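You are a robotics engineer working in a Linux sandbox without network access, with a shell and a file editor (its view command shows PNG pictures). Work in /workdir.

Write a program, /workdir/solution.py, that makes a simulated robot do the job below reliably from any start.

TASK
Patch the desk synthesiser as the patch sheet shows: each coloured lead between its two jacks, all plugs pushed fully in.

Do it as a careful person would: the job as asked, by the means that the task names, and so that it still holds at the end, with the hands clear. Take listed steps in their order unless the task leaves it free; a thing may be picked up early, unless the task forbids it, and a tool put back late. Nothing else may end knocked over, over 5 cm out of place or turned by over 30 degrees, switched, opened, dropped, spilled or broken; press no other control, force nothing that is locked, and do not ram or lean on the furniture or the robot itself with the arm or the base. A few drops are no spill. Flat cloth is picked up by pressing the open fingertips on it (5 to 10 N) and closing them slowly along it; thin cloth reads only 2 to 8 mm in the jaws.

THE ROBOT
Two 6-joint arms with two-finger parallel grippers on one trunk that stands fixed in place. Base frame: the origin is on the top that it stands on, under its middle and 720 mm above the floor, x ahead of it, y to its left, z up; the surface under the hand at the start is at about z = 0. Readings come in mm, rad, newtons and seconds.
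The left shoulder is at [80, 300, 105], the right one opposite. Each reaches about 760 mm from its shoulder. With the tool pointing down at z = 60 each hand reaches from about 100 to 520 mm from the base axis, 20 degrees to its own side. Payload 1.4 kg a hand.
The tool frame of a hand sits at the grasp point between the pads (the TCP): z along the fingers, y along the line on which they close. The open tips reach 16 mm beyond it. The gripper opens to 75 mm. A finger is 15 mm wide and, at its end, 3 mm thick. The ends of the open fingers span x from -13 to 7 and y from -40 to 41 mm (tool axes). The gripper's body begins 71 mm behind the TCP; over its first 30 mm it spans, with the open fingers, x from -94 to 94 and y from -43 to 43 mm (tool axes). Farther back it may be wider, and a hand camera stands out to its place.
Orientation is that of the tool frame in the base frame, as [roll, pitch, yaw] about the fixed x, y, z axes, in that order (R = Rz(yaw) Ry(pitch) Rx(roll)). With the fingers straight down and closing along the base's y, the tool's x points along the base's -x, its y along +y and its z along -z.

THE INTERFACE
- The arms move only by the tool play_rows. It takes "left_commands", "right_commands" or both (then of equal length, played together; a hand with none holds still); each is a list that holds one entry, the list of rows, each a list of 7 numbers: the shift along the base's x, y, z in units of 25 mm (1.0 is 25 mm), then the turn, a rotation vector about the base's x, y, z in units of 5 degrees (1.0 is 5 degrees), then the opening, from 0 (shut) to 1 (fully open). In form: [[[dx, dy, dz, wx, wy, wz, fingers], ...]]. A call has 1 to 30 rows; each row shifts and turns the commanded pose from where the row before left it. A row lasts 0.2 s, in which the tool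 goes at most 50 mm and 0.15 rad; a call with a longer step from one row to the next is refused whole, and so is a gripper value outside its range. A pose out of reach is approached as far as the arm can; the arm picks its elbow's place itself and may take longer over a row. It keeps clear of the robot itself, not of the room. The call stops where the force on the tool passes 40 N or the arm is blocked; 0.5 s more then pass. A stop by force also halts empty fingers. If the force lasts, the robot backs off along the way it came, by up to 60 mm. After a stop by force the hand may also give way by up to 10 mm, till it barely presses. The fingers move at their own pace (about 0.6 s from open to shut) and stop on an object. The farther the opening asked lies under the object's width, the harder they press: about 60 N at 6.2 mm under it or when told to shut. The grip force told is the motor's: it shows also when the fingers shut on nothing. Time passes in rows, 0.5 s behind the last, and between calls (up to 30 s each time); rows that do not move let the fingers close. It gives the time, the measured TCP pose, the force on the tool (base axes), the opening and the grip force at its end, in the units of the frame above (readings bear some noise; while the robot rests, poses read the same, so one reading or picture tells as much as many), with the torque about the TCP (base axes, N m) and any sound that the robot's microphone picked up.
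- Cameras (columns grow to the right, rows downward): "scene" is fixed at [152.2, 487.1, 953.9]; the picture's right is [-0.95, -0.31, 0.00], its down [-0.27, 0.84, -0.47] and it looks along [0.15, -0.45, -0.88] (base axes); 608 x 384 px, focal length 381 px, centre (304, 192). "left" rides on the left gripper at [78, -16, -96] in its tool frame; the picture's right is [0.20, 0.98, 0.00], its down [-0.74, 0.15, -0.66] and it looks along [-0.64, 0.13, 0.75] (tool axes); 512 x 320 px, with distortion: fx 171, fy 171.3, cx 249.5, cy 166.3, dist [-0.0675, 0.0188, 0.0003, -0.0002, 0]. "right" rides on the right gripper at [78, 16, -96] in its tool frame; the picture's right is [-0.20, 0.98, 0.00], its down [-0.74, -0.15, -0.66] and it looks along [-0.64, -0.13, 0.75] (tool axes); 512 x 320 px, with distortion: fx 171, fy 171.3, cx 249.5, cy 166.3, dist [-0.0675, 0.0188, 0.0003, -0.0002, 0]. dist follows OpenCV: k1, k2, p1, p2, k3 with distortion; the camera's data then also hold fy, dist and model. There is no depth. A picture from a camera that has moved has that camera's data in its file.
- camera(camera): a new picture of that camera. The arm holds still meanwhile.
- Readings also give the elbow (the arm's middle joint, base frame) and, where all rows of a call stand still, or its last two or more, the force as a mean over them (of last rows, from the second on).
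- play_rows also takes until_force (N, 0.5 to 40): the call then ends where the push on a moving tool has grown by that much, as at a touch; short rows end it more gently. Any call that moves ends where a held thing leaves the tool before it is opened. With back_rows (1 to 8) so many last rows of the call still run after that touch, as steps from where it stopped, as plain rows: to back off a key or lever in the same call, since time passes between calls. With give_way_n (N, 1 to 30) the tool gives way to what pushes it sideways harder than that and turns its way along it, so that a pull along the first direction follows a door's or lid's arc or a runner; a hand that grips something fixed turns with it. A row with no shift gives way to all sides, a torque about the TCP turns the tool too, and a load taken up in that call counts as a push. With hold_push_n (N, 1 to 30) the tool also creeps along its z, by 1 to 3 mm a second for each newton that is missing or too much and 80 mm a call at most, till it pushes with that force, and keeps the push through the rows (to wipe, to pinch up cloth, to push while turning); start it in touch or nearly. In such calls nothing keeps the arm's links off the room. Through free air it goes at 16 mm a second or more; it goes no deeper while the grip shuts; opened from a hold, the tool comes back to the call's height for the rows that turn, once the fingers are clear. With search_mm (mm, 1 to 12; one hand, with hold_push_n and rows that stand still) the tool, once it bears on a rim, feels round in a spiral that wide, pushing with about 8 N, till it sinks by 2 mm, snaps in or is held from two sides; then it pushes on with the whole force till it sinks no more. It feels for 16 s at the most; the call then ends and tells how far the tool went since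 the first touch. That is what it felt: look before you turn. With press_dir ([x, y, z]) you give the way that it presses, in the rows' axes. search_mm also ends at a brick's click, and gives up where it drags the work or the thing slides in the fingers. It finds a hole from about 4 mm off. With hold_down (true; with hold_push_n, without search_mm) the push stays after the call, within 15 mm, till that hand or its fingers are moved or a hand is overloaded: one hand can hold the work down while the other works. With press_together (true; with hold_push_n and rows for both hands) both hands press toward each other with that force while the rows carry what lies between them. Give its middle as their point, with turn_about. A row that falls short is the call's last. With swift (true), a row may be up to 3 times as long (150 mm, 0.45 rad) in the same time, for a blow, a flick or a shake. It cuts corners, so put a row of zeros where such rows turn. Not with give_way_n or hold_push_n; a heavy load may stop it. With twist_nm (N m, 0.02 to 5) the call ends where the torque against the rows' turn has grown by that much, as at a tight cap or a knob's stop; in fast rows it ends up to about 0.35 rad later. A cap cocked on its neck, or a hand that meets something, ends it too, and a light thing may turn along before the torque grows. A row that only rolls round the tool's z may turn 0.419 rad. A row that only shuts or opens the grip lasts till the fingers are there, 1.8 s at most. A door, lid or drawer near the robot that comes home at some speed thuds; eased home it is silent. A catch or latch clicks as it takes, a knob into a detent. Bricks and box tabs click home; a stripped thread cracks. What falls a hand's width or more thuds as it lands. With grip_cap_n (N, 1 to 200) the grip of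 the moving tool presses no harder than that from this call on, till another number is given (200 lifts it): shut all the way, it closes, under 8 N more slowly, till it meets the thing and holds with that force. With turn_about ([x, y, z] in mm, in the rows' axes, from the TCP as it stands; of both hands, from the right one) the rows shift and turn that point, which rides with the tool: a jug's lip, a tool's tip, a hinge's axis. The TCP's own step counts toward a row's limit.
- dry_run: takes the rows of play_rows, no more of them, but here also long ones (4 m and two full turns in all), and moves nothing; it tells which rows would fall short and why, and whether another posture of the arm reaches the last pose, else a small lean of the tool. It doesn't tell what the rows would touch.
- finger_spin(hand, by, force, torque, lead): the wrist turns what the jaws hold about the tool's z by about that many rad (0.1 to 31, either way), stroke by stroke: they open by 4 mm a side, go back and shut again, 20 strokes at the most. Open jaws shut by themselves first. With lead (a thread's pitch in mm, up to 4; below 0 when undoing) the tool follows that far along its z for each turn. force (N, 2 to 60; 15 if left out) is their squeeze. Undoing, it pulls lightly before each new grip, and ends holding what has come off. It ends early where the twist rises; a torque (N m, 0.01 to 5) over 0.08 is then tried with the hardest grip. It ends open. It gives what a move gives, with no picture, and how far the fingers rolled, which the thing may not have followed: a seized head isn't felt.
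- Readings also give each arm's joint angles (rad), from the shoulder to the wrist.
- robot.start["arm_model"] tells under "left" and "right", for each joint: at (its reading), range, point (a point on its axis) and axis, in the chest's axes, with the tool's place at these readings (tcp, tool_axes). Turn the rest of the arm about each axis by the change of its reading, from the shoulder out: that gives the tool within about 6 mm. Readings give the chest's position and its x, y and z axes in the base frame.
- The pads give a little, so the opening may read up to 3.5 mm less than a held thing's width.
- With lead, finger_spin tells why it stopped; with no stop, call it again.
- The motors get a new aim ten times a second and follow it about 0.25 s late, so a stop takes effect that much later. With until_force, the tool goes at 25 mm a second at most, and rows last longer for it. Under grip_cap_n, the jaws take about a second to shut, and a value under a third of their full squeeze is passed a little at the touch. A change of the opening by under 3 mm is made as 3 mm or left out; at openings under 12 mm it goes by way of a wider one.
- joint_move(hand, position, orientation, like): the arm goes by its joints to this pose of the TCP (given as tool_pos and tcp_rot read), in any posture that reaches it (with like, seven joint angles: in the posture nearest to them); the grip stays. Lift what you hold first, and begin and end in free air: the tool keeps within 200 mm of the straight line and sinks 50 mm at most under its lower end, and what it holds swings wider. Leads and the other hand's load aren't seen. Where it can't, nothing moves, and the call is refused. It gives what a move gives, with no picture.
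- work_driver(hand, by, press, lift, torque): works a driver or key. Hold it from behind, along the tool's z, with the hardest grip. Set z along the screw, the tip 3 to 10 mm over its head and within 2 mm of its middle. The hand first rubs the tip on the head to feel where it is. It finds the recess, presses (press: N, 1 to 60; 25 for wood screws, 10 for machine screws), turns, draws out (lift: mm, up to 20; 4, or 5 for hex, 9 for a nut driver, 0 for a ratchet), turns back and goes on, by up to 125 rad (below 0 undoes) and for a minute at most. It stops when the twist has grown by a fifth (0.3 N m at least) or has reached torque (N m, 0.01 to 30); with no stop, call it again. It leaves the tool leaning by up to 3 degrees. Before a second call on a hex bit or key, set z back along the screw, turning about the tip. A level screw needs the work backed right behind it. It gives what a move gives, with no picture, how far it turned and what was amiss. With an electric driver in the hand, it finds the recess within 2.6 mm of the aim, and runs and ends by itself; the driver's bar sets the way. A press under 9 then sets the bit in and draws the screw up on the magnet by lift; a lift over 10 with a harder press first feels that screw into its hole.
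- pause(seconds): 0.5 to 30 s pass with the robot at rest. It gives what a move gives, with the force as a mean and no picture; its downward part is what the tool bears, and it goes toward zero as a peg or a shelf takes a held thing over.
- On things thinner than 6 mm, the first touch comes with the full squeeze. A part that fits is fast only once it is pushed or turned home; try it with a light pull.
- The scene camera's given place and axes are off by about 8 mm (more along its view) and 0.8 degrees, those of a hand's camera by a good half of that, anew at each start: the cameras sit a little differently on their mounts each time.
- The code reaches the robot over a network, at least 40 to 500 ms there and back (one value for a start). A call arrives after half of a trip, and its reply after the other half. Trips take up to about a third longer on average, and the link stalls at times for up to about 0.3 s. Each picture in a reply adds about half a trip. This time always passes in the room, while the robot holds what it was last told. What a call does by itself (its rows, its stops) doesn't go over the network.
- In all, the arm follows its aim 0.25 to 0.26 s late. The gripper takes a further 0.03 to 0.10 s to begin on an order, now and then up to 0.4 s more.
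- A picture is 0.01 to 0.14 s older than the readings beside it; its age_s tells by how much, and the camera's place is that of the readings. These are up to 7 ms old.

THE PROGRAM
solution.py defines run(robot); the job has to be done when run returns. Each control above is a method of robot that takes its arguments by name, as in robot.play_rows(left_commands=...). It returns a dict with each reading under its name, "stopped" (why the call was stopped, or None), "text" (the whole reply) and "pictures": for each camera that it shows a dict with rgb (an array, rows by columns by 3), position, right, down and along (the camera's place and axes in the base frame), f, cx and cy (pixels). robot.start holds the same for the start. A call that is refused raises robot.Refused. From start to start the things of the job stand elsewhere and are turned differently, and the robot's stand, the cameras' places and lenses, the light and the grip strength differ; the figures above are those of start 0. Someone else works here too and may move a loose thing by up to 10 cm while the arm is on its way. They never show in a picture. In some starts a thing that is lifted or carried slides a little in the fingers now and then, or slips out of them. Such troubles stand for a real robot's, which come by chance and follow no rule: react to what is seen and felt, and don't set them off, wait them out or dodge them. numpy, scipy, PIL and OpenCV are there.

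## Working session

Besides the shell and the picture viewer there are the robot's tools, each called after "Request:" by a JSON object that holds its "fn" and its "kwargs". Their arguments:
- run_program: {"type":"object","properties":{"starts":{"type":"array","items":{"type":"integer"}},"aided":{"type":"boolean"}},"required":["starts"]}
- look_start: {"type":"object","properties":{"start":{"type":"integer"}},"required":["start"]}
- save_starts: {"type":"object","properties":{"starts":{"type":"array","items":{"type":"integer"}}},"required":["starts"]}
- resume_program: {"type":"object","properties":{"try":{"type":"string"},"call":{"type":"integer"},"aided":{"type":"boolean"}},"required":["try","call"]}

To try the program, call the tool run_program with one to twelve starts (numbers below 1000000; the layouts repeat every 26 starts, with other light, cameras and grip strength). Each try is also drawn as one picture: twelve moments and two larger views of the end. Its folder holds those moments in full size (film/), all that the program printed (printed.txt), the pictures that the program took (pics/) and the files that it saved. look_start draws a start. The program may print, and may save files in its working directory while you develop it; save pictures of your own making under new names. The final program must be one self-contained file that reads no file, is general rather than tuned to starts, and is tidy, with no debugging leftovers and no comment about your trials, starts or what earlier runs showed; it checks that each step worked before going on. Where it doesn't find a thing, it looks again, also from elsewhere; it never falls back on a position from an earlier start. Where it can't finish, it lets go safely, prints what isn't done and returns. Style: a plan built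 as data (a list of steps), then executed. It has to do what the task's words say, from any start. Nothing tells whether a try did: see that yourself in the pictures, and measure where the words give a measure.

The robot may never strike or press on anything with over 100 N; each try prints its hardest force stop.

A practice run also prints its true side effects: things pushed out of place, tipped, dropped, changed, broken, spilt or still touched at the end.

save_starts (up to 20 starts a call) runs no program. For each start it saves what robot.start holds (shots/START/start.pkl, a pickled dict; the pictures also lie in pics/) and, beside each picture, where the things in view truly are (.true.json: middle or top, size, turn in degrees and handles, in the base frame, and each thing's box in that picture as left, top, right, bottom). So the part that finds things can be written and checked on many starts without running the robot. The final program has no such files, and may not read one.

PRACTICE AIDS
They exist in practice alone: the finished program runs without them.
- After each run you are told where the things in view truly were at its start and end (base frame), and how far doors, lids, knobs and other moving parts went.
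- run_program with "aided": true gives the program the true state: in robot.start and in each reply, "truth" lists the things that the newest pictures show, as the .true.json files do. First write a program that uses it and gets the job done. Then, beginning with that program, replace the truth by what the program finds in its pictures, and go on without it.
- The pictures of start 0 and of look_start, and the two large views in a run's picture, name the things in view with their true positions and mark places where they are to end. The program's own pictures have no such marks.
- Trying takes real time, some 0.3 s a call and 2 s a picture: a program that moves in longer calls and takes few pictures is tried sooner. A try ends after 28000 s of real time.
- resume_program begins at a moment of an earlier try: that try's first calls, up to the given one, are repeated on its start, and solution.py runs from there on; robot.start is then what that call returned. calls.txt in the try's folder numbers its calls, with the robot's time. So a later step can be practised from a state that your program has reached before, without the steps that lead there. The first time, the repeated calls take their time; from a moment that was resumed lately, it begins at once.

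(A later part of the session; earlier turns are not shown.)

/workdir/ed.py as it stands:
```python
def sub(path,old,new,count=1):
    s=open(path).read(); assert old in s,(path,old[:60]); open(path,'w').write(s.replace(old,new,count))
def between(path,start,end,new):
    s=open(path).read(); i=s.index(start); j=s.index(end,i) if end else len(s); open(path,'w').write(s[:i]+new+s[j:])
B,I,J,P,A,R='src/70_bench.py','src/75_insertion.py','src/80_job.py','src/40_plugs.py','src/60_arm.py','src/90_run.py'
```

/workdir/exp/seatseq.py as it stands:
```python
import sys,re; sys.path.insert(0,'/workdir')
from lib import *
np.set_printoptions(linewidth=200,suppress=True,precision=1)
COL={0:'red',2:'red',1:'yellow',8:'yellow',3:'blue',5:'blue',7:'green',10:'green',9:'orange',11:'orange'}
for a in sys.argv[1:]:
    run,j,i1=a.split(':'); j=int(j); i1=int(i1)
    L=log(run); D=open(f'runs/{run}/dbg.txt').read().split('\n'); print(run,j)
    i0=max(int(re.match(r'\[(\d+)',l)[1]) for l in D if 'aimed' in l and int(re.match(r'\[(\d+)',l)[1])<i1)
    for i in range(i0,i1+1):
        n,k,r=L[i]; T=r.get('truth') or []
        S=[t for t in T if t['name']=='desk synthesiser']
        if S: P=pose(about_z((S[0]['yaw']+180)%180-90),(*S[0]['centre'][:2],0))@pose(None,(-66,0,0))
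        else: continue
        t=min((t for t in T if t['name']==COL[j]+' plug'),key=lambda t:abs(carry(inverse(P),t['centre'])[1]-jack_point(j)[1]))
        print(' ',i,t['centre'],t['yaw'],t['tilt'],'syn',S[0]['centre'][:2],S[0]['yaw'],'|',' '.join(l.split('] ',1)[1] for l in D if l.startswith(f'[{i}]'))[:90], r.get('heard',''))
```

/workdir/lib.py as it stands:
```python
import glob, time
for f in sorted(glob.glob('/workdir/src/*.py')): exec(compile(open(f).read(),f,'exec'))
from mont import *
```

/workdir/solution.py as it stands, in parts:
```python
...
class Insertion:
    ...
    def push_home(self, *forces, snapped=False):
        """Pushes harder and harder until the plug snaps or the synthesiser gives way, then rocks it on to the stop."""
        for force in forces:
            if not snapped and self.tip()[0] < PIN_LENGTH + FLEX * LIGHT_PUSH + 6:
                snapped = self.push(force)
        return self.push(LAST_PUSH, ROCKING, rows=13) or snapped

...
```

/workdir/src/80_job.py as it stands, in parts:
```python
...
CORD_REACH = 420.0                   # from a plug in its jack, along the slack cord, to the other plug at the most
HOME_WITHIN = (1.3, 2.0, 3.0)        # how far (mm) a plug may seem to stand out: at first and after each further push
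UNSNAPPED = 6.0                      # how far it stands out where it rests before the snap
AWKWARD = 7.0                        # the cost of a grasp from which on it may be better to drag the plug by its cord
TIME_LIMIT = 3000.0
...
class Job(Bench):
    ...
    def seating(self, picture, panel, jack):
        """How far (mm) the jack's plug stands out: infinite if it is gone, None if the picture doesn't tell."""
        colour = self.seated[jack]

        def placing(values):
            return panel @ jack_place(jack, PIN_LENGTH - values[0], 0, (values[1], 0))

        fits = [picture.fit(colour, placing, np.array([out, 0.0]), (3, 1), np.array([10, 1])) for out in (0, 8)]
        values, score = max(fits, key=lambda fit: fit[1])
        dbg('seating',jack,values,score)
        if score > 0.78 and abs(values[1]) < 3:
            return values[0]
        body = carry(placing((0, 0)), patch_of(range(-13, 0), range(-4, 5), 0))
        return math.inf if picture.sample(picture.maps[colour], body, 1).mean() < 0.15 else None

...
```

```bash
cd /workdir; grep "seating 0 \|seating 1 \|STEP check" runs/031_start128/dbg.txt; python3 exp/seatseq.py 031_start128:0:$(grep -m1 "seating 0 " runs/031_start128/dbg.txt | sed 's/\[\([0-9]*\)\].*/\1/'); grep "seating 1 \|STEP check" runs/031_start99/dbg.txt; echo; for d in runs/031_*; do grep -A6 " gripped " $d/dbg.txt | grep -B0 "gripped\|seating\|PRINT\|snap" | cut -c1-70 | tr '\n' '|' | sed 's/gripped[^|]*|/\n  /g'; done; echo; grep -B14 -A3 PRINT runs/031_start99/dbg.txt | cut -c1-150 | head -60
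```

```text
[109] seating 1 [ 6.71 -0.72] 0.95
[128] seating 1 [ 1.27 -0.39] 0.96
[286] seating 0 [ 0.63 -0.47] 0.95
[383] STEP check all plugs
[388] seating 0 [ 0.8  -0.69] 0.94
[388] seating 1 [ 0.65 -0.65] 0.95
031_start128 0
  276 [317.0, 227.0, 30.0] -86.0 89 syn [419.0, 57.0] -87.0 | aimed 0.5 [0. 0.] [0.38 0.2  0.33] 
  277 [341.0, 231.0, 30.0] -87.0 90 syn [425.0, 58.0] -88.0 | press [15 16] [25.38  0.88  2.35] [-4.4  0.2 -2.9] snap variant B 0 snap
  278 [340.0, 231.0, 30.0] -87.0 89 syn [425.0, 58.0] -88.0 | press [22.68  0.  ] [23.2   0.68  1.83] [-2.4  0.6 -3.4]  
  279 [340.0, 231.0, 30.0] -88.0 90 syn [425.0, 58.0] -88.0 |  
  280 [340.0, 231.0, 30.0] -87.0 90 syn [425.0, 58.0] -88.0 |  
  281 [340.0, 231.0, 30.0] -88.0 89 syn [425.0, 58.0] -88.0 | press [16. 15.] [16.29  0.02  0.8 ] [-10.3   0.5   2.7]  
  282 [340.0, 231.0, 30.0] -87.0 89 syn [425.0, 58.0] -88.0 | press [13.59  0.  ] [14.07  0.2  -0.13] [0.8 0.  1.2]  
  283 [340.0, 231.0, 30.0] -88.0 90 syn [425.0, 58.0] -88.0 |  
  284 [340.0, 231.0, 30.0] -88.0 90 syn [425.0, 58.0] -88.0 |  
  285 [340.0, 231.0, 30.0] -88.0 90 syn [425.0, 58.0] -88.0 |  
  286 [340.0, 231.0, 30.0] -88.0 90 syn [425.0, 58.0] -88.0 | seating 0 [ 0.63 -0.47] 0.95 STEP red lead into OSCILLATOR PITCH 
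[96] seating 1 [ 0.9  -0.35] 0.96
[490] STEP check all plugs
[492] seating 1 [ 0.56 -0.26] 0.91

[191] 
  --|[198] seating 8 [0.83 0.04] 0.96|--|[239] 
  --|[241] press [14.31 18.  ] [16.2   1.68  1.11] [-6.9  0.4  3.3] snap|--|[247] seating 1 [ 0.8  -0.45] 0.96|--|[308] 
  [309] press [12.3 15. ] [15.67 -2.    1.05] [-6.8  0.5  0.9] snap|--|[315] seating 9 [0.86 0.03] 0.96|[120] 
  --|[122] press [12.63 18.  ] [14.5  -1.97  1.06] [-7.8  0.3  1.2] snap|--|[128] seating 1 [ 1.27 -0.39] 0.96|--|[159] 
  --|[166] seating 3 [0.72 0.19] 0.93|[256] 
  --|[263] seating 11 [1.34 0.34] 0.95|--|[295] 
  [296] press [12.16 15.  ] [14.91 -0.99  0.61] [-7.4 -0.1  0.4] snap|--|[302] seating 9 [1.06 0.01] 0.96|[222] 
  [223] press [ 9.54 15.  ] [16.28  1.94  1.35] [-4.8 -0.3  0.5] snap|--|[229] seating 1 [ 1.07 -0.17] 0.96|--|[263] 
  --|[270] seating 11 [0.59 0.25] 0.96|--|[301] 
  --|[308] seating 9 [1.08 0.17] 0.96|[129] 
  --|[136] seating 8 [ 0.64 -0.1 ] 0.95|--|[178] 
  --|[185] seating 1 [ 0.93 -0.24] 0.94|--|[325] 
  [326] press [11.87 15.  ] [14.99  0.44  0.98] [-4.6  1.  -0.1] snap|--|[332] seating 11 [0.69 0.21] 0.96|--|[365] 
  --|[372] seating 9 [0.66 0.2 ] 0.96|--|[377] seating 0 [ 0.81 -0.57] 0.96|[362] 
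  --|[369] seating 10 [0.57 0.09] 0.95|--|[374] seating 0 [ 0.45 -0.16] 0.96|[249] 
  --|[256] seating 0 [ 0.33 -0.57] 0.96|--|[289] 
  --|[296] seating 2 [1.04 0.08] 0.96|[137] 
  --|[163] 
  --|[170] seating 0 [ 0.54 -0.1 ] 0.96|--|[318] 
  --|[325] seating 10 [0.98 0.29] 0.94|[215] 
  --|[222] seating 7 [ 0.36 -0.13] 0.96|
[325] left sees
[329] right sees r0.93/0.16+0(312,69,96)
[333] left sees
[333] drag red [312.25  69.19] 96.55 at [264.71 -40.55] 0.55 left (False, 21, 0, 0, 15.0) [-73.2  -43.21   0.  ] to [258.16  13.99] 55.72 10.14
[335] stretch [264.58 -26.55] 0.55 0.99 0.34 2 False
[338] stretch [264.59 -27.55] 0.55 1.0 0.3 2 True
[341] touch -1.35 [0.5 0.8 3.3]
[341] down [ 0.79 -0.99 -1.28] -1.35
[342] cord held 1.8
[348] left sees r0.91/0.69+6(250,44,72)
[348] take red [250.54  44.06] 72.13 right (False, 28, 0, 0, 28.0) 6.92 2
[352] right sees r0.83/0.27+3(249,48,66)
[355] touch -1.34 [ 0.  -1.6  5.4]
[355] down [ 0.83  0.53 -1.32] -1.34
[360] PRINT red lead into OSCILLATOR PITCH: the right arm fell short of [271.  50. 105.]
[360] STEP red lead into OSCILLATOR PITCH
[370] left sees r0.74/0.81+0(246,54,32)
[374] right sees r0.94/0.77+6(251,64,17)
[374] take red [251.64  64.07] 17.5 left (False, 28, 0, 0, 28.0) 7.68 2
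[378] left sees r0.81/0.15+0(251,59,34)
[378] take red [251.88  59.81] 34.11 right (False, 28, 0, 0, 28.0) 3.53 2
[383] right sees r0.81/0.18+6(251,61,31)
[386] touch -1.63 [-0.1 -1.1  4.5]
[386] down [ 1.35  1.19 -1.6 ] -1.63
[391] PRINT red lead into OSCILLATOR PITCH: the right arm fell short of [270.  50. 105.]
[391] STEP red lead into OSCILLATOR PITCH
[401] left sees r0.85/0.96+6(264,47,29)
[405] right sees r0.95/0.03+0(263,53,10)
--
[490] seating 2 [0.11 0.04] 0.96
[490] STEP check all plugs
[492] seating 0 [ 0.91 -0.43] 0.95
[492] seating 1 [ 0.56 -0.26] 0.91
[492] seating 2 [-0.05  0.14] 0.96
[497] seating 3 [ 0.33 -0.29] 0.94
[497] seating 5 [0.24 0.08] 0.86
[499] seating 7 [ 0.28 -0.13] 0.96
[499] seating 8 [1.09 0.27] 0.95
[501] seating 9 [ 0.79 -0.14] 0.96
[501] seating 10 [0.57 0.24] 0.95
[501] seating 11 [0.96 0.37] 0.96
[501] STEP clear the left hand
[501] STEP clear the right hand
[503] PRINT The synthesiser is patched.
```

```bash
cd /workdir; cp src_029/75_insertion.py src/75_insertion.py; python3 - <<'P'
from ed import *
sub(J,"HOME_WITHIN = (1.3, 2.0, 3.0)        # how far (mm) a plug may seem to stand out: at first and after each further push\nUNSNAPPED = 6.0                      # how far it stands out where it rests before the snap\n",
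"HOME_WITHIN = (1.0, 1.6, 2.6)        # how far (mm) a plug may seem to stand out: at first and after each further push\nUNSNAPPED = 6.0                      # how far it stands out where it rests before the snap\nGLARE = {\"yellow\": 0.4, \"orange\": 0.5}  # by so much (mm) a bright plug seems to stand out farther than it does\n")
sub(J,"            return values[0]\n        body","            return values[0] - GLARE.get(colour, 0)\n        body")
P
sed -n 1,24p src/80_job.py; diff -r src src_029; sed -n '/def reseat/,/def replug/p' src/80_job.py
```

```text
# ---------------------------------------------------------------- handling the leads

# For each lean of the fingers (degrees), how far (mm) the plug's middle lies ahead of the TCP.
# The first two keep the fingers off the panel when the plug is home; with the others it is only moved elsewhere.
GRIP_AHEAD = {28: 8.0, 21: 9.5, 12: 3.5, 2: 0.5}
LEAN, INSERTING_LEANS = 28, (28, 21)
PANEL_OPENING = 24.0
HOVER, CARRY_HEIGHT = 55.0, 105.0
SURE_SCORE = 0.8
POKES = 6
SLIDING_WAY = np.array([1, 0, 0.22])  # how a plug mostly shifts in the fingers, in its own frame
WORK_HALF_WIDTH = 400.0              # farther from the panel's middle, other things may stand on the desk
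CORD_BEND, CORD_SPAN = 150.0, 300.0  # from a plug to the bend of its cord, and to its other plug at the most
CORD_REACH = 420.0                   # from a plug in its jack, along the slack cord, to the other plug at the most
HOME_WITHIN = (1.0, 1.6, 2.6)        # how far (mm) a plug may seem to stand out: at first and after each further push
UNSNAPPED = 6.0                      # how far it stands out where it rests before the snap
GLARE = {"yellow": 0.4, "orange": 0.5}  # by so much (mm) a bright plug seems to stand out farther than it does
AWKWARD = 7.0                        # the cost of a grasp from which on it may be better to drag the plug by its cord
TIME_LIMIT = 3000.0

Grasp = namedtuple("Grasp", "arm flipped lean roll askew opening", defaults=(0, 0, GRIP_OPENING))
Choice = namedtuple("Choice", "cost plug grasp jack", defaults=(None, None, None))
Drag = namedtuple("Drag", "cost plug stretch grasp shift", defaults=(None, None, None, None))

diff -r src/80_job.py src_029/80_job.py
15,17c15
< HOME_WITHIN = (1.0, 1.6, 2.6)        # how far (mm) a plug may seem to stand out: at first and after each further push
< UNSNAPPED = 6.0                      # how far it stands out where it rests before the snap
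< GLARE = {"yellow": 0.4, "orange": 0.5}  # by so much (mm) a bright plug seems to stand out farther than it does
---
> HOME_WITHIN, UNSNAPPED = 2.0, 6.0    # how far (mm) a plug may seem to stand out, and where it rests before the snap
90c88
<         self.drags, self.pushes = Counter(), Counter()
---
>         self.drags = Counter()
544d541
<         self.pushes[jack] = 0
615c612
<             return values[0] - GLARE.get(colour, 0)
---
>             return values[0]
644c641
<                     allowed = max(HOME_WITHIN[0], self.home[jack] + 0.5)
---
>                     allowed = max(HOME_WITHIN, self.home[jack] + 0.7)
677a675
>         pushes = 0
682,683c680,681
<             if now == jack and out <= HOME_WITHIN[self.pushes[jack]]:
<                 self.home[jack], self.pushes[jack] = out, 0
---
>             if now == jack and out <= HOME_WITHIN + min(pushes, 1):
>                 self.home[jack] = out
691,692c689,690
<             elif now == jack and self.pushes[jack] < 2:
<                 self.pushes[jack] += 1
---
>             elif now == jack and pushes < 2:
>                 pushes += 1
695c693
<                 self.pushes[jack] = 0
---
>                 pushes = 0
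    def reseat(self, jack, out):
        """Pushes home a plug that stands out of its jack. One that is past the snap needs less force."""
        insertion = self.grip_in_jack(self.arm_for(jack), jack, out)
        insertion.push_home(*(15, 18, 21, 24)[:1 if jack in self.firm and out < UNSNAPPED - 1.5 else 4])
        self.firm.add(jack)
        self.release(insertion)

    def replug(self, old, out, jack):
```

```bash
cd /workdir; python3 - <<'P'
from ed import *
sub(J,"""        insertion.push_home(*(15, 18, 21, 24)[:1 if jack in self.firm and out < UNSNAPPED - 1.5 else 4])
""","""        past_snap = out < (UNSNAPPED - 1.5 if jack in self.firm else HOME_WITHIN[1])
        insertion.push_home(*(15, 18, 21, 24)[:1 if past_snap else 4])
""")
between(J,"HOME_WITHIN = (1.0","AWKWARD =","")
sub(J,"TIME_LIMIT = 3000.0\n","""TIME_LIMIT = 3000.0

HOME_WITHIN = (1.0, 1.6, 2.6)           # how far (mm) a plug may seem to stand out: at first and after each further push
UNSNAPPED = 6.0                         # how far it stands out where it rests before the snap
GLARE = {"yellow": 0.4, "orange": 0.5}  # by so much a bright plug seems to stand out farther than it does
""")
P
python3 mkfinal.py; python3 -m py_compile solution.py; diff solution.py tmp/final_029.py; rm -rf src_032; cp -r src src_032; cp solution.py tmp/final_032.py; md5sum solution.py
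```

```text
unused defs set()
unused names set()
unused attrs set()
undefined set()
1908 lines; long: []
1162a1163
> HOME_WITHIN, UNSNAPPED = 2.0, 6.0    # how far (mm) a plug may seem to stand out, and where it rests before the snap
1166,1169d1166
< HOME_WITHIN = (1.0, 1.6, 2.6)           # how far (mm) a plug may seem to stand out: at first and after each further push
< UNSNAPPED = 6.0                         # how far it stands out where it rests before the snap
< GLARE = {"yellow": 0.4, "orange": 0.5}  # by so much a bright plug seems to stand out farther than it does
< 
1239c1236
<         self.drags, self.pushes = Counter(), Counter()
---
>         self.drags = Counter()
1681d1677
<         self.pushes[jack] = 0
1706,1707c1702
<         past_snap = out < (UNSNAPPED - 1.5 if jack in self.firm else HOME_WITHIN[1])
<         insertion.push_home(*(15, 18, 21, 24)[:1 if past_snap else 4])
---
>         insertion.push_home(*(15, 18, 21, 24)[:1 if jack in self.firm and out < UNSNAPPED - 1.5 else 4])
1751c1746
<             return values[0] - GLARE.get(colour, 0)
---
>             return values[0]
1780c1775
<                     allowed = max(HOME_WITHIN[0], self.home[jack] + 0.5)
---
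>                     allowed = max(HOME_WITHIN, self.home[jack] + 0.7)
1812a1808
>         pushes = 0
1817,1818c1813,1814
<             if now == jack and out <= HOME_WITHIN[self.pushes[jack]]:
<                 self.home[jack], self.pushes[jack] = out, 0
---
>             if now == jack and out <= HOME_WITHIN + min(pushes, 1):
>                 self.home[jack] = out
1826,1827c1822,1823
<             elif now == jack and self.pushes[jack] < 2:
<                 self.pushes[jack] += 1
---
>             elif now == jack and pushes < 2:
>                 pushes += 1
1830c1826
<                 self.pushes[jack] = 0
---
>                 pushes = 0
3a5db19628db0e976eee06c29d56d326  solution.py
```

Request:
{"fn": "run_program", "kwargs": {"starts": [224,225,226,227,228,229,230,231,232,233,234,235]}}

```text
start 224: the program ran to its end; ended at 738 s after 329 calls; force stops 0; side effects: none; picture: runs/032_start224/film.png
truly, at the start (base frame, mm): red patch lead middle [207.0, 321.0, 3.0]; red plug middle [320.0, 372.0, 6.0], turned -75.0 degrees; red plug middle [330.0, 334.0, 6.0], turned -75.0 degrees; yellow patch lead middle [208.0, -265.0, 3.0]; yellow plug middle [332.0, -273.0, 6.0], turned -102.0 degrees; yellow plug middle [322.0, -312.0, 6.0], turned -103.0 degrees; blue patch lead middle [299.0, 263.0, 3.0]; blue plug middle [421.0, 287.0, 6.0], turned -88.0 degrees; blue plug middle [422.0, 247.0, 6.0], turned -88.0 degrees; green patch lead middle [344.0, -285.0, 3.0]; green plug middle [462.0, -324.0, 6.0], turned -117.0 degrees; green plug middle [444.0, -359.0, 6.0], turned -117.0 degrees; orange patch lead middle [300.0, -410.0, 3.0]; orange plug middle [419.0, -446.0, 6.0], turned -116.0 degrees; orange plug middle [401.0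, -482.0, 6.0], turned -116.0 degrees; diffuser block middle [400.0, 523.0, 53.0], turned -90.0 degrees
truly, at the end (base frame, mm): red patch lead middle [208.0, 133.0, 13.0]; red plug middle [324.0, 97.0, 30.0], turned -89.0 degrees; red plug middle [323.0, 161.0, 30.0], turned -89.0 degrees; yellow patch lead middle [229.0, -8.0, 25.0]; yellow plug middle [329.0, -95.0, 30.0], turned -88.0 degrees; yellow plug middle [324.0, 129.0, 30.0], turned -88.0 degrees; blue patch lead middle [209.0, 36.0, 14.0]; blue plug middle [327.0, 1.0, 30.0], turned -89.0 degrees; blue plug middle [325.0, 65.0, 30.0], turned -88.0 degrees; green patch lead middle [248.0, -127.0, 19.0]; green plug middle [330.0, -159.0, 30.0], turned -89.0 degrees; green plug middle [328.0, -63.0, 30.0], turned -88.0 degrees; orange patch lead middle [216.0, -148.0, 15.0]; orange plug middle [331.0, -191.0, 30.0], turned -89.0 degrees; orange plug middle [329.0, -127.0, 30.0], turned -89.0 degrees; diffuser block middle [324.0, 523.0, 28.0], turned -94.0 degrees
The synthesiser is patched.

start 225: the program ran to its end; ended at 672 s after 343 calls; force stops 0; side effects: none; picture: runs/032_start225/film.png
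truly, at the start (base frame, mm): red patch lead middle [413.0, 390.0, 3.0]; red plug middle [533.0, 357.0, 6.0], turned -96.0 degrees; yellow patch lead middle [376.0, -317.0, 3.0]; yellow plug middle [489.0, -292.0, 6.0], turned -72.0 degrees; yellow plug middle [502.0, -330.0, 6.0], turned -72.0 degrees; blue patch lead middle [260.0, 340.0, 3.0]; blue plug middle [370.0, 284.0, 6.0], turned -126.0 degrees; blue plug middle [347.0, 252.0, 6.0], turned -126.0 degrees; green patch lead middle [212.0, -331.0, 3.0]; green plug middle [335.0, -342.0, 6.0], turned -104.0 degrees; green plug middle [326.0, -381.0, 6.0], turned -104.0 degrees; orange patch lead middle [374.0, -477.0, 3.0]; orange plug middle [468.0, -396.0, 6.0], turned -59.0 degrees; orange plug middle [489.0, -430.0, 6.0], turned -59.0 degrees; diffuser block middle [400.0, 523.0, 53.0], turned -90.0 degrees; diffuser block middle [324.0, 523.0, 28.0], turned -94.0 degrees
truly, at the end (base frame, mm): red patch lead middle [208.0, 116.0, 15.0]; red plug middle [328.0, 92.0, 30.0], turned -83.0 degrees; red plug middle [321.0, 156.0, 30.0], turned -83.0 degrees; yellow patch lead middle [245.0, -4.0, 21.0]; yellow plug middle [351.0, -98.0, 30.0], turned -83.0 degrees; yellow plug middle [324.0, 124.0, 30.0], turned -82.0 degrees; blue patch lead middle [219.0, 19.0, 15.0]; blue plug middle [340.0, -3.0, 30.0], turned -83.0 degrees; blue plug middle [332.0, 61.0, 30.0], turned -83.0 degrees; green patch lead middle [246.0, -108.0, 15.0]; green plug middle [348.0, -67.0, 30.0], turned -83.0 degrees; green plug middle [359.0, -161.0, 30.0], turned -84.0 degrees; orange patch lead middle [245.0, -181.0, 14.0]; orange plug middle [363.0, -193.0, 30.0], turned -83.0 degrees; orange plug middle [355.0,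 -130.0, 30.0], turned -83.0 degrees; diffuser block middle [248.0, 523.0, 15.0], turned -89.0 degrees
The synthesiser is patched.

start 226: the program crashed; ended at 131 s after 44 calls; force stops 0; side effects: none; picture: runs/032_start226/film.png
truly, at the start (base frame, mm): red patch lead middle [237.0, 341.0, 3.0]; red plug middle [355.0, 303.0, 6.0], turned -117.0 degrees; red plug middle [337.0, 267.0, 6.0], turned -117.0 degrees; yellow patch lead middle [307.0, -356.0, 3.0]; yellow plug middle [423.0, -313.0, 6.0], turned -79.0 degrees; yellow plug middle [431.0, -352.0, 6.0], turned -79.0 degrees; blue patch lead middle [352.0, 254.0, 3.0]; blue plug middle [470.0, 287.0, 6.0], turned -117.0 degrees; blue plug middle [453.0, 251.0, 6.0], turned -117.0 degrees; green patch lead middle [397.0, -444.0, 3.0]; green plug middle [501.0, -377.0, 6.0], turned -66.0 degrees; green plug middle [517.0, -414.0, 6.0], turned -66.0 degrees; orange patch lead middle [220.0, -479.0, 3.0]; orange plug middle [341.0, -504.0, 6.0], turned -111.0 degrees; orange plug middle [327.0, -541.0, 6.0], turned -111.0 degrees; diffuser block middle [400.0, 473.0, 53.0], turned -90.0 degrees
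truly, at the end (base frame, mm): red patch lead middle [237.0, 341.0, 3.0]; red plug middle [355.0, 303.0, 6.0], turned -117.0 degrees; red plug middle [337.0, 267.0, 6.0], turned -117.0 degrees; yellow patch lead middle [307.0, -356.0, 3.0]; yellow plug middle [423.0, -313.0, 6.0], turned -79.0 degrees; yellow plug middle [431.0, -352.0, 6.0], turned -79.0 degrees; blue patch lead middle [352.0, 254.0, 3.0]; blue plug middle [470.0, 287.0, 6.0], turned -117.0 degrees; blue plug middle [453.0, 251.0, 6.0], turned -117.0 degrees; green patch lead middle [397.0, -444.0, 3.0]; green plug middle [501.0, -377.0, 6.0], turned -66.0 degrees; green plug middle [517.0, -414.0, 6.0], turned -66.0 degrees; orange patch lead middle [220.0, -479.0, 3.0]; orange plug middle [341.0, -504.0, 6.0], turned -111.0 degrees; orange plug middle [327.0, -541.0, 6.0], turned -111.0 degrees; diffuser block middle [400.0, 473.0, 53.0], turned -90.0 degrees
Traceback (most recent call last):
  File "solution.py", line 1896, in run
    undone = next(([step] for step in preparing_plan(job) if not attempt(job, step)), [])
  File "solution.py", line 1896, in <genexpr>
    undone = next(([step] for step in preparing_plan(job) if not attempt(job, step)), [])
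                                                                 ~~~~~~~^^^^^^^^^^^
  File "solution.py", line 1885, in attempt
    step.action(*step.arguments)
    ~~~~~~~~~~~^^^^^^^^^^^^^^^^^
  File "solution.py", line 1312, in survey
    self.spot_plugs(arm, self.patch)
    ~~~~~~~~~~~~~~~^^^^^^^^^^^^^^^^^
  File "solution.py", line 1287, in spot_plugs
    for plug in picture.find(colours, arm.tool[:3, 3], reach) if self.is_loose(plug, picture.eye)]
                ~~~~~~~~~~~~^^^^^^^^^^^^^^^^^^^^^^^^^^^^^^^^^
  File "solution.py", line 548, in find
    plugs += self.fit_blob(colour, desk[tuple(peak)][:2])
             ~~~~~~~~~~~~~^^^^^^^^^^^^^^^^^^^^^^^^^^^^^^^
  File "solution.py", line 489, in fit_blob
    places = ranked([lying(*middle, heading) @ pose(None, (ahead, aside, 0))
  File "solution.py", line 486, in ranked
    scored = [(self.match(colour, place)[0], place) for place in places]
               ~~~~~~~~~~^^^^^^^^^^^^^^^
  File "solution.py", line 448, in match
    return plug_match(self.view, self.maps[colour], self.others[colour], self.to_camera @ place, rear_only)
  File "solution.py", line 381, in plug_match
    model, weight = plug_outline(round(20 * math.sqrt(1 - sine ** 2) / sine) / 20, max(round(4 * pixel), 2) / 4)
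                                            ~~~~~~~~~^^^^^^^^^^^^^^^
ValueError: math domain error

start 227: the program ran to its end; ended at 948 s after 407 calls; force stops 0; side effects: none; picture: runs/032_start227/film.png
truly, at the start (base frame, mm): red patch lead middle [207.0, 344.0, 3.0]; red plug middle [323.0, 389.0, 6.0], turned -78.0 degrees; red plug middle [331.0, 349.0, 6.0], turned -78.0 degrees; yellow patch lead middle [353.0, -310.0, 3.0]; yellow plug middle [455.0, -240.0, 6.0], turned -65.0 degrees; yellow plug middle [472.0, -276.0, 6.0], turned -65.0 degrees; blue patch lead middle [285.0, 302.0, 3.0]; blue plug middle [411.0, 312.0, 6.0], turned -109.0 degrees; blue plug middle [398.0, 274.0, 6.0], turned -109.0 degrees; green patch lead middle [392.0, -408.0, 3.0]; green plug middle [504.0, -354.0, 6.0], turned -73.0 degrees; green plug middle [515.0, -392.0, 6.0], turned -73.0 degrees; orange patch lead middle [318.0, -446.0, 4.0]; orange plug middle [433.0, -402.0, 6.0], turned -79.0 degrees; orange plug middle [442.0, -441.0, 6.0], turned -78.0 degrees; diffuser block middle [400.0, 523.0, 53.0], turned -90.0 degrees
truly, at the end (base frame, mm): red patch lead middle [248.0, 171.0, 15.0]; red plug middle [363.0, 127.0, 30.0], turned -93.0 degrees; red plug middle [366.0, 191.0, 30.0], turned -93.0 degrees; yellow patch lead middle [269.0, 52.0, 16.0]; yellow plug middle [353.0, -64.0, 30.0], turned -94.0 degrees; yellow plug middle [364.0, 159.0, 30.0], turned -92.0 degrees; blue patch lead middle [244.0, 75.0, 13.0]; blue plug middle [358.0, 32.0, 30.0], turned -93.0 degrees; blue plug middle [361.0, 95.0, 30.0], turned -93.0 degrees; green patch lead middle [245.0, -97.0, 13.0]; green plug middle [350.0, -128.0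, 30.0], turned -93.0 degrees; green plug middle [355.0, -33.0, 30.0], turned -92.0 degrees; orange patch lead middle [234.0, -129.0, 16.0]; orange plug middle [349.0, -160.0, 30.0], turned -93.0 degrees; orange plug middle [352.0, -96.0, 30.0], turned -93.0 degrees; diffuser block middle [248.0, 523.0, 15.0], turned -89.0 degrees
The synthesiser is patched.

start 228: the program ran to its end; ended at 696 s after 345 calls; force stops 0; side effects: none; picture: runs/032_start228/film.png
truly, at the start (base frame, mm): red patch lead middle [364.0, 282.0, 3.0]; red plug middle [486.0, 301.0, 6.0], turned -90.0 degrees; red plug middle [486.0, 261.0, 6.0], turned -90.0 degrees; yellow patch lead middle [391.0, -285.0, 3.0]; yellow plug middle [510.0, -265.0, 6.0], turned -84.0 degrees; yellow plug middle [515.0, -304.0, 6.0], turned -84.0 degrees; blue patch lead middle [159.0, 196.0, 3.0]; blue plug middle [244.0, 287.0, 6.0], turned -52.0 degrees; blue plug middle [268.0, 255.0, 6.0], turned -52.0 degrees; green patch lead middle [276.0, -324.0, 3.0]; green plug middle [389.0, -274.0, 6.0], turned -75.0 degrees; green plug middle [399.0, -312.0, 6.0], turned -75.0 degrees; orange patch lead middle [188.0, -464.0, 3.0]; orange plug middle [302.0, -417.0, 6.0], turned -77.0 degrees; orange plug middle [311.0, -456.0, 6.0], turned -77.0 degrees; new capsule middle [283.0, -715.0, 27.0], turned -90.0 degrees
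truly, at the end (base frame, mm): red patch lead middle [185.0, 137.0, 12.0]; red plug middle [300.0, 98.0, 30.0], turned -93.0 degrees; red plug middle [302.0, 161.0, 30.0], turned -92.0 degrees; yellow patch lead middle [205.0, 19.0, 17.0]; yellow plug middle [292.0, -94.0, 30.0], turned -93.0 degrees; yellow plug middle [300.0, 129.0, 30.0], turned -92.0 degrees; blue patch lead middle [182.0, 32.0, 14.0]; blue plug middle [298.0, 65.0, 30.0], turned -92.0 degrees; blue plug middle [296.0, 2.0, 30.0], turned -93.0 degrees; green patch lead middle [178.0, -109.0, 16.0]; green plug middle [290.0, -158.0, 30.0], turned -92.0 degrees; green plug middle [293.0, -62.0, 30.0], turned -92.0 degrees; orange patch lead middle [174.0, -157.0, 13.0]; orange plug middle [288.0, -190.0, 30.0], turned -92.0 degrees; orange plug middle [291.0, -126.0, 30.0], turned -92.0 degrees; diffuser block middle [274.0, 599.0, 40.0], turned -87.0 degrees
The synthesiser is patched.

start 229: the program ran to its end; ended at 1858 s after 821 calls; force stops 0; side effects: none; picture: runs/032_start229/film.png
truly, at the start (base frame, mm): red patch lead middle [327.0, 270.0, 3.0]; red plug middle [416.0, 356.0, 6.0], turned -56.0 degrees; red plug middle [440.0, 323.0, 6.0], turned -56.0 degrees; yellow patch lead middle [256.0, -312.0, 3.0]; yellow plug middle [379.0, -306.0, 6.0], turned -97.0 degrees; yellow plug middle [375.0, -346.0, 6.0], turned -97.0 degrees; blue patch lead middle [291.0, 228.0, 3.0]; blue plug middle [409.0, 265.0, 6.0], turned -77.0 degrees; blue plug middle [416.0, 224.0, 6.0], turned -83.0 degrees; green patch lead middle [266.0, -411.0, 3.0]; green plug middle [388.0, -386.0, 6.0], turned -88.0 degrees; green plug middle [390.0, -426.0, 6.0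], turned -88.0 degrees; orange patch lead middle [174.0, -528.0, 3.0]; orange plug middle [287.0, -476.0, 6.0], turned -74.0 degrees; orange plug middle [297.0, -514.0, 6.0], turned -74.0 degrees; diffuser block middle [350.0, 473.0, 53.0], turned -90.0 degrees
truly, at the end (base frame, mm): red patch lead middle [189.0, 94.0, 16.0]; red plug middle [308.0, 117.0, 30.0], turned -89.0 degrees; red plug middle [309.0, 54.0, 30.0], turned -89.0 degrees; yellow patch lead middle [218.0, -27.0, 16.0]; yellow plug middle [309.0, 85.0, 30.0], turned 92.0 degrees; yellow plug middle [313.0, -138.0, 30.0], turned -89.0 degrees; blue patch lead middle [252.0, 35.0, 25.0]; blue plug middle [310.0, 21.0, 30.0], turned -90.0 degrees; blue plug middle [311.0, -43.0, 30.0], turned -89.0 degrees; green patch lead middle [200.0, -160.0, 15.0]; green plug middle [314.0, -202.0, 30.0], turned -89.0 degrees; green plug middle [312.0, -107.0, 30.0], turned -89.0 degrees; orange patch lead middle [198.0, -210.0, 15.0]; orange plug middle [315.0, -235.0, 30.0], turned -89.0 degrees; orange plug middle [314.0, -171.0, 30.0], turned -89.0 degrees; diffuser block middle [274.0, 549.0, 40.0], turned -87.0 degrees
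blue lead into FILTER IN: the fingers found no plug in FILTER IN
red lead into OSCILLATOR PITCH: the right arm fell short of [229. -69.  27.]
red lead into OSCILLATOR PITCH: something is in the right fingers' way
red lead into OSCILLATOR PITCH: the right arm fell short of [205. -67.  27.]
The synthesiser is patched.

start 230: the program ran to its end; ended at 657 s after 344 calls; force stops 0; side effects: none; picture: runs/032_start230/film.png
truly, at the start (base frame, mm): red patch lead middle [253.0, 369.0, 4.0]; red plug middle [376.0, 388.0, 6.0], turned -88.0 degrees; red plug middle [374.0, 351.0, 6.0], turned -100.0 degrees; yellow patch lead middle [320.0, -283.0, 3.0]; yellow plug middle [443.0, -268.0, 6.0], turned -92.0 degrees; yellow plug middle [442.0, -308.0, 6.0], turned -92.0 degrees; blue patch lead middle [295.0, 351.0, 4.0]; blue plug middle [407.0, 292.0, 6.0], turned -126.0 degrees; blue plug middle [380.0, 264.0, 6.0], turned -128.0 degrees; green patch lead middle [196.0, -380.0, 3.0]; green plug middle [315.0, -345.0, 6.0], turned -83.0 degrees; green plug middle [320.0, -385.0, 6.0], turned -83.0 degrees; orange patch lead middle [167.0, -451.0, 3.0]; orange plug middle [289.0, -430.0, 6.0], turned -90.0 degrees; orange plug middle [290.0, -470.0, 6.0], turned -90.0 degrees; diffuser block middle [350.0, 523.0, 53.0], turned -90.0 degrees
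truly, at the end (base frame, mm): red patch lead middle [197.0, 130.0, 15.0]; red plug middle [311.0, 177.0, 30.0], turned -88.0 degrees; red plug middle [313.0, 113.0, 30.0], turned -89.0 degrees; yellow patch lead middle [225.0, 30.0, 16.0]; yellow plug middle [319.0, -78.0, 30.0], turned -89.0 degrees; yellow plug middle [312.0, 145.0, 30.0], turned -88.0 degrees; blue patch lead middle [200.0, 54.0, 12.0]; blue plug middle [316.0, 17.0, 30.0], turned -88.0 degrees; blue plug middle [314.0, 81.0, 30.0], turned -88.0 degrees; green patch lead middle [206.0, -101.0, 15.0]; green plug middle [321.0, -143.0, 30.0], turned -88.0 degrees; green plug middle [318.0, -47.0, 30.0], turned -88.0 degrees; orange patch lead middle [205.0, -150.0, 15.0]; orange plug middle [321.0, -175.0, 30.0], turned -88.0 degrees; orange plug middle [320.0, -111.0, 30.0], turned -88.0 degrees; diffuser block middle [274.0, 599.0, 40.0], turned -87.0 degrees
The synthesiser is patched.

start 231: the program ran to its end; ended at 990 s after 479 calls; force stops 0; side effects: none; picture: runs/032_start231/film.png
truly, at the start (base frame, mm): red patch lead middle [423.0, 227.0, 3.0]; red plug middle [545.0, 234.0, 6.0], turned -94.0 degrees; red plug middle [542.0, 194.0, 6.0], turned -94.0 degrees; yellow patch lead middle [216.0, -351.0, 3.0]; yellow plug middle [340.0, -357.0, 6.0], turned -102.0 degrees; yellow plug middle [331.0, -396.0, 6.0], turned -102.0 degrees; blue patch lead middle [309.0, 252.0, 3.0]; blue plug middle [425.0, 208.0, 6.0], turned -120.0 degrees; blue plug middle [405.0, 174.0, 6.0], turned -120.0 degrees; green patch lead middle [364.0, -394.0, 3.0]; green plug middle [487.0, -377.0, 6.0], turned -91.0 degrees; orange patch lead middle [387.0,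 -537.0, 3.0]; orange plug middle [509.0, -511.0, 6.0], turned -88.0 degrees; orange plug middle [510.0, -551.0, 6.0], turned -88.0 degrees; diffuser block middle [400.0, 423.0, 53.0], turned -90.0 degrees; diffuser block middle [324.0, 423.0, 28.0], turned -94.0 degrees
truly, at the end (base frame, mm): red patch lead middle [235.0, 64.0, 18.0]; red plug middle [345.0, 16.0, 30.0], turned -97.0 degrees; red plug middle [352.0, 79.0, 30.0], turned -97.0 degrees; yellow patch lead middle [250.0, -53.0, 19.0]; yellow plug middle [348.0, 47.0, 30.0], turned 85.0 degrees; yellow plug middle [322.0, -175.0, 30.0], turned -97.0 degrees; blue patch lead middle [241.0, 6.0, 16.0]; blue plug middle [341.0, -16.0, 30.0], turned -96.0 degrees; blue plug middle [333.0, -79.0, 30.0], turned -96.0 degrees; green patch lead middle [207.0, -179.0, 15.0]; green plug middle [315.0, -238.0, 30.0], turned -97.0 degrees; green plug middle [326.0, -143.0, 30.0], turned -97.0 degrees; orange patch lead middle [199.0, -229.0, 15.0]; orange plug middle [311.0, -270.0, 30.0], turned -97.0 degrees; orange plug middle [318.0, -207.0, 30.0], turned -97.0 degrees; diffuser block middle [324.0, 423.0, 28.0], turned -94.0 degrees
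The synthesiser is patched.

start 232: the program ran to its end; ended at 920 s after 444 calls; force stops 0; side effects: none; picture: runs/032_start232/film.png
truly, at the start (base frame, mm): red patch lead middle [457.0, 283.0, 38.0]; red plug middle [539.0, 359.0, 6.0], turned -59.0 degrees; red plug middle [561.0, 324.0, 6.0], turned -59.0 degrees; yellow patch lead middle [216.0, -291.0, 3.0]; yellow plug middle [315.0, -217.0, 6.0], turned -62.0 degrees; yellow plug middle [334.0, -252.0, 6.0], turned -62.0 degrees; blue patch lead middle [337.0, 367.0, 3.0]; blue plug middle [460.0, 380.0, 6.0], turned -93.0 degrees; blue plug middle [458.0, 340.0, 6.0], turned -93.0 degrees; green patch lead middle [328.0, -284.0, 6.0]; green plug middle [451.0, -285.0, 6.0], turned -101.0 degrees; green plug middle [443.0, -324.0, 6.0], turned -101.0 degrees; orange patch lead middle [380.0, -447.0, 3.0]; orange plug middle [484.0, -379.0, 6.0], turned -66.0 degrees; orange plug middle [500.0, -416.0, 6.0], turned -66.0 degrees; desk synthesiser middle [419.0, 57.0, 36.0], turned -87.0 degrees
truly, at the end (base frame, mm): red patch lead middle [236.0, 174.0, 23.0]; red plug middle [344.0, 231.0, 30.0], turned -88.0 degrees; red plug middle [346.0, 167.0, 30.0], turned 92.0 degrees; yellow patch lead middle [252.0, 81.0, 14.0]; yellow plug middle [353.0, -25.0, 30.0], turned -88.0 degrees; yellow plug middle [345.0, 199.0, 30.0], turned -87.0 degrees; blue patch lead middle [232.0, 99.0, 15.0]; blue plug middle [350.0, 71.0, 30.0], turned -88.0 degrees; blue plug middle [347.0, 135.0, 30.0], turned -88.0 degrees; green patch lead middle [235.0, -43.0, 14.0]; green plug middle [352.0, 7.0, 30.0], turned -88.0 degrees; green plug middle [356.0, -89.0, 30.0],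 turned -88.0 degrees; orange patch lead middle [240.0, -98.0, 15.0]; orange plug middle [357.0, -121.0, 30.0], turned -88.0 degrees; orange plug middle [355.0, -57.0, 30.0], turned -88.0 degrees; diffuser block middle [248.0, 573.0, 15.0], turned -89.0 degrees
measure the left fingers: the left fingertips don't show
The synthesiser is patched.

start 233: the program ran to its end; ended at 675 s after 310 calls; force stops 0; side effects: none; picture: runs/032_start233/film.png
truly, at the start (base frame, mm): red patch lead middle [413.0, 368.0, 3.0]; red plug middle [535.0, 350.0, 6.0], turned -108.0 degrees; red plug middle [523.0, 311.0, 6.0], turned -108.0 degrees; yellow patch lead middle [274.0, -323.0, 3.0]; yellow plug middle [396.0, -301.0, 6.0], turned -89.0 degrees; yellow plug middle [397.0, -341.0, 6.0], turned -89.0 degrees; blue patch lead middle [333.0, 225.0, 3.0]; blue plug middle [443.0, 281.0, 6.0], turned -72.0 degrees; blue plug middle [455.0, 243.0, 6.0], turned -72.0 degrees; green patch lead middle [401.0, -479.0, 3.0]; green plug middle [507.0, -414.0, 6.0], turned -68.0 degrees; green plug middle [522.0, -452.0, 6.0], turned -68.0 degrees; orange patch lead middle [242.0, -538.0, 3.0]; orange plug middle [345.0, -469.0, 6.0], turned -65.0 degrees; orange plug middle [362.0, -505.0, 6.0], turned -65.0 degrees; diffuser block middle [400.0, 473.0, 53.0], turned -90.0 degrees
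truly, at the end (base frame, mm): red patch lead middle [244.0, 131.0, 14.0]; red plug middle [351.0, 73.0, 30.0], turned -101.0 degrees; red plug middle [363.0, 136.0, 30.0], turned -101.0 degrees; yellow patch lead middle [248.0, 10.0, 15.0]; yellow plug middle [316.0, -116.0, 30.0], turned -101.0 degrees; yellow plug middle [357.0, 104.0, 30.0], turned -100.0 degrees; blue patch lead middle [226.0, 36.0, 15.0]; blue plug middle [334.0, -21.0, 30.0], turned -101.0 degrees; blue plug middle [346.0, 41.0, 30.0], turned -101.0 degrees; green patch lead middle [201.0, -120.0, 16.0]; green plug middle [304.0, -179.0, 30.0], turned -101.0 degrees; green plug middle [322.0, -84.0, 30.0], turned -101.0 degrees; orange patch lead middle [190.0, -162.0, 13.0]; orange plug middle [298.0, -210.0, 30.0], turned -101.0 degrees; orange plug middle [310.0, -147.0, 30.0], turned -100.0 degrees; diffuser block middle [324.0, 473.0, 28.0], turned -94.0 degrees
The synthesiser is patched.

start 234: the program ran to its end; ended at 670 s after 348 calls; force stops 0; side effects: none; picture: runs/032_start234/film.png
truly, at the start (base frame, mm): red patch lead middle [404.0, 390.0, 3.0]; red plug middle [526.0, 368.0, 6.0], turned -109.0 degrees; red plug middle [513.0, 330.0, 6.0], turned -109.0 degrees; yellow patch lead middle [208.0, -318.0, 3.0]; yellow plug middle [323.0, -272.0, 6.0], turned -77.0 degrees; yellow plug middle [332.0, -311.0, 6.0], turned -77.0 degrees; blue patch lead middle [254.0, 314.0, 3.0]; blue plug middle [377.0, 295.0, 6.0], turned -108.0 degrees; blue plug middle [364.0, 257.0, 6.0], turned -108.0 degrees; green patch lead middle [388.0, -374.0, 3.0]; green plug middle [483.0, -293.0, 6.0], turned -59.0 degrees; green plug middle [503.0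, -327.0, 6.0], turned -59.0 degrees; orange patch lead middle [345.0, -401.0, 4.0]; orange plug middle [469.0, -415.0, 6.0], turned -127.0 degrees; orange plug middle [446.0, -447.0, 6.0], turned -127.0 degrees; diffuser block middle [400.0, 523.0, 53.0], turned -90.0 degrees
truly, at the end (base frame, mm): red patch lead middle [229.0, 160.0, 15.0]; red plug middle [343.0, 115.0, 30.0], turned -94.0 degrees; red plug middle [347.0, 179.0, 30.0], turned -93.0 degrees; yellow patch lead middle [248.0, 41.0, 16.0]; yellow plug middle [332.0, -76.0, 30.0], turned -94.0 degrees; yellow plug middle [345.0, 147.0, 30.0], turned -93.0 degrees; blue patch lead middle [224.0, 63.0, 13.0]; blue plug middle [338.0, 19.0, 30.0], turned -94.0 degrees; blue plug middle [341.0, 83.0, 30.0], turned -93.0 degrees; green patch lead middle [217.0, -90.0, 14.0]; green plug middle [328.0, -140.0, 30.0], turned -94.0 degrees; green plug middle [334.0, -45.0, 30.0], turned -93.0 degrees; orange patch lead middle [213.0, -139.0, 14.0]; orange plug middle [326.0, -172.0, 30.0], turned -94.0 degrees; orange plug middle [330.0, -109.0, 30.0], turned -93.0 degrees; diffuser block middle [324.0, 599.0, 40.0], turned -87.0 degrees
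The synthesiser is patched.

start 235: the program ran to its end; ended at 680 s after 342 calls; force stops 0; side effects: none; picture: runs/032_start235/film.png
truly, at the start (base frame, mm): red patch lead middle [388.0, 319.0, 3.0]; red plug middle [511.0, 302.0, 6.0], turned -107.0 degrees; red plug middle [500.0, 264.0, 6.0], turned -107.0 degrees; yellow patch lead middle [212.0, -389.0, 3.0]; yellow plug middle [302.0, -303.0, 6.0], turned -55.0 degrees; yellow plug middle [324.0, -336.0, 6.0], turned -55.0 degrees; blue patch lead middle [257.0, 205.0, 3.0]; blue plug middle [381.0, 201.0, 6.0], turned -102.0 degrees; blue plug middle [373.0, 161.0, 6.0], turned -102.0 degrees; green patch lead middle [375.0, -436.0, 5.0]; green plug middle [466.0, -353.0, 6.0], turned -55.0 degrees; green plug middle [489.0, -386.0, 6.0], turned -56.0 degrees; orange patch lead middle [377.0, -484.0, 3.0]; orange plug middle [501.0, -462.0, 6.0], turned -84.0 degrees; orange plug middle [497.0, -502.0, 6.0], turned -92.0 degrees; diffuser block middle [400.0, 423.0, 53.0], turned -90.0 degrees
truly, at the end (base frame, mm): red patch lead middle [268.0, 56.0, 14.0]; red plug middle [384.0, 16.0, 30.0], turned -92.0 degrees; red plug middle [385.0, 80.0, 30.0], turned -91.0 degrees; yellow patch lead middle [304.0, -62.0, 17.0]; yellow plug middle [384.0, 48.0, 30.0], turned -91.0 degrees; yellow plug middle [379.0, -176.0, 30.0], turned -92.0 degrees; blue patch lead middle [265.0, -40.0, 15.0]; blue plug middle [381.0, -80.0, 30.0], turned -92.0 degrees; blue plug middle [383.0, -16.0, 30.0], turned -91.0 degrees; green patch lead middle [265.0, -193.0, 15.0]; green plug middle [377.0, -240.0, 30.0], turned -92.0 degrees; green plug middle [379.0, -144.0, 30.0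], turned -91.0 degrees; orange patch lead middle [261.0, -243.0, 15.0]; orange plug middle [377.0, -208.0, 30.0], turned -91.0 degrees; diffuser block middle [248.0, 575.0, 28.0], turned -85.0 degrees; diffuser block middle [248.0, 499.0, 15.0], turned -96.0 degrees
The synthesiser is patched.
```

```bash
cd /workdir; grep -n "sqrt\|acos\|asin\|arccos\|arcsin\|math.log\|np.log\|cholesky\|linalg.inv\|linalg.solve\|def unit" src/*.py; sed -n '/^def unit/,+3p' src/10_geometry.py; sed -n '/def measure_fingers/,/def measure_arm/p' src/70_bench.py; cat src/90_run.py; ls runs/032_start232/pics | grep png | head -12
```

```text
src/10_geometry.py:34:def unit(vector):
src/10_geometry.py:87:        self.log_grey = np.log(cv2.cvtColor(self.rgb, cv2.COLOR_RGB2GRAY).astype(np.float32) + 8)
src/20_panel.py:79:    seen /= np.sqrt(blur(seen * seen, 4)) + 0.04
src/20_panel.py:104:            match = shared / np.sqrt(model_power * power)
src/20_panel.py:117:            camera = camera @ nudge(np.linalg.solve(information + prior, pull))
src/40_plugs.py:63:    return weight @ (model * seen) / math.sqrt(weight @ model ** 2 * (weight @ seen ** 2 + 0.01))
src/40_plugs.py:77:    model, weight = plug_outline(round(20 * math.sqrt(1 - sine ** 2) / sine) / 20, max(round(4 * pixel), 2) / 4)
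src/45_sheet.py:24:        if not all(shown.all() for _, shown in samples) or abs(math.log(left.sum() / right.sum())) > 1:
src/50_chain.py:53:            step = np.linalg.solve(jacobian.T @ jacobian + 4 * np.eye(6), jacobian.T @ error)
src/60_arm.py:178:              np.linalg.inv(np.linalg.cholesky(np.linalg.inv(fit.information + np.eye(6) * 1e-4) + scatter)))
def unit(vector):
    return np.asarray(vector, float) / np.linalg.norm(vector, axis=-1, keepdims=True)


    def measure_fingers(self, arm):
        """Looks at the fingertips against the wall, which tells how the camera sits on the hand."""
        self.use(arm)
        for opening, y, z, heading in ((75, 260, 290, -5), (45, 190, 290, -10), (75, 300, 330, 0), (60, 200, 340, 10)):
            arm.fingers = opening
            arm.travel(hand_pose(390, arm.outward * y, z, arm.outward * heading, 76))
            sighting = arm.look()
            note('tips',opening=arm.opening)
            self.high_views.append((arm, sighting))
            for side in (1, -1):
                pixel = find_fingertip(sighting.view, arm.told_mount, side, arm.opening)
                if pixel is not None:
                    arm.tips.append((sighting.view, fingertip(side, arm.opening), pixel))
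            if len(arm.tips) >= 4:
                return
        raise Trouble(f"the {arm.side} fingertips don't show")

    def find_panel(self, arm):
        """Searches for the panel from well above and before it. Gives the sighting and the fit."""
        for x, y, heading in ((240, 110, 0), (220, 20, 0), (270, 170, -15), (190, 110, 0)):
            arm.travel(hand_pose(x, arm.outward * y, 140, arm.outward * heading, 45))
            sighting = arm.look()
            fit = search_print(PANEL, sighting.view, sighting.camera, self.panel, 120, 20, 9)
            if fit:
                return sighting, fit
        raise Trouble("the synthesiser's panel wasn't found")

    def measure_arm(self, arm):
# ---------------------------------------------------------------- the plan

Step = namedtuple("Step", "name action arguments")


def preparing_plan(job):
    plan = [Step(f"park the {arm.side} arm", job.park, (arm,)) for arm in job.arms]
    for arm in job.arms:
        plan += [Step(f"measure the {arm.side} fingers", job.measure_fingers, (arm,)),
                 Step(f"measure the {arm.side} arm", job.measure_arm, (arm,))]
    return plan + [Step("read the sheet", job.read_sheet, ()), Step("look over the desk", job.survey, ())]


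def patching_plan(job):
    """A step for each plug that isn't home yet."""
    return [Step(f"{colour} lead into {JACK_NAMES[jack]}", job.connect, (colour, jack))
            for colour, jack in job.connections()]


def attempt(job, step, tries=3):
    """Carries out a step, letting go and beginning anew after a trouble. Tells whether it worked."""
    for _ in range(tries):
        try:
            dbg('STEP',step.name)
            if job.troubled:
                job.let_go()
            step.action(*step.arguments)
            job.troubled = False
            return True
        except Trouble as trouble:
            print(f"{step.name}: {trouble}")
            job.troubled = True
    return False


def run(robot):
    job = Job(robot)
    undone = next(([step] for step in preparing_plan(job) if not attempt(job, step)), [])
    if not undone:
        for _ in range(6):
            for step in patching_plan(job) + [Step("check all plugs", job.check_all, ())]:
                if not job.late:
                    attempt(job, step)
            undone = patching_plan(job)
            if job.late or not undone:
                break
    for arm in job.arms:
        attempt(job, Step(f"clear the {arm.side} hand", job.park, (arm,)))
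    print("Not done: " + "; ".join(step.name for step in undone) if undone else "The synthesiser is patched.")
000_left.png
000_right.png
000_scene.png
010_left.png
012_left.png
014_left.png
017_left.png
019_left.png
021_left.png
024_left.png
026_left.png
029_left.png
```

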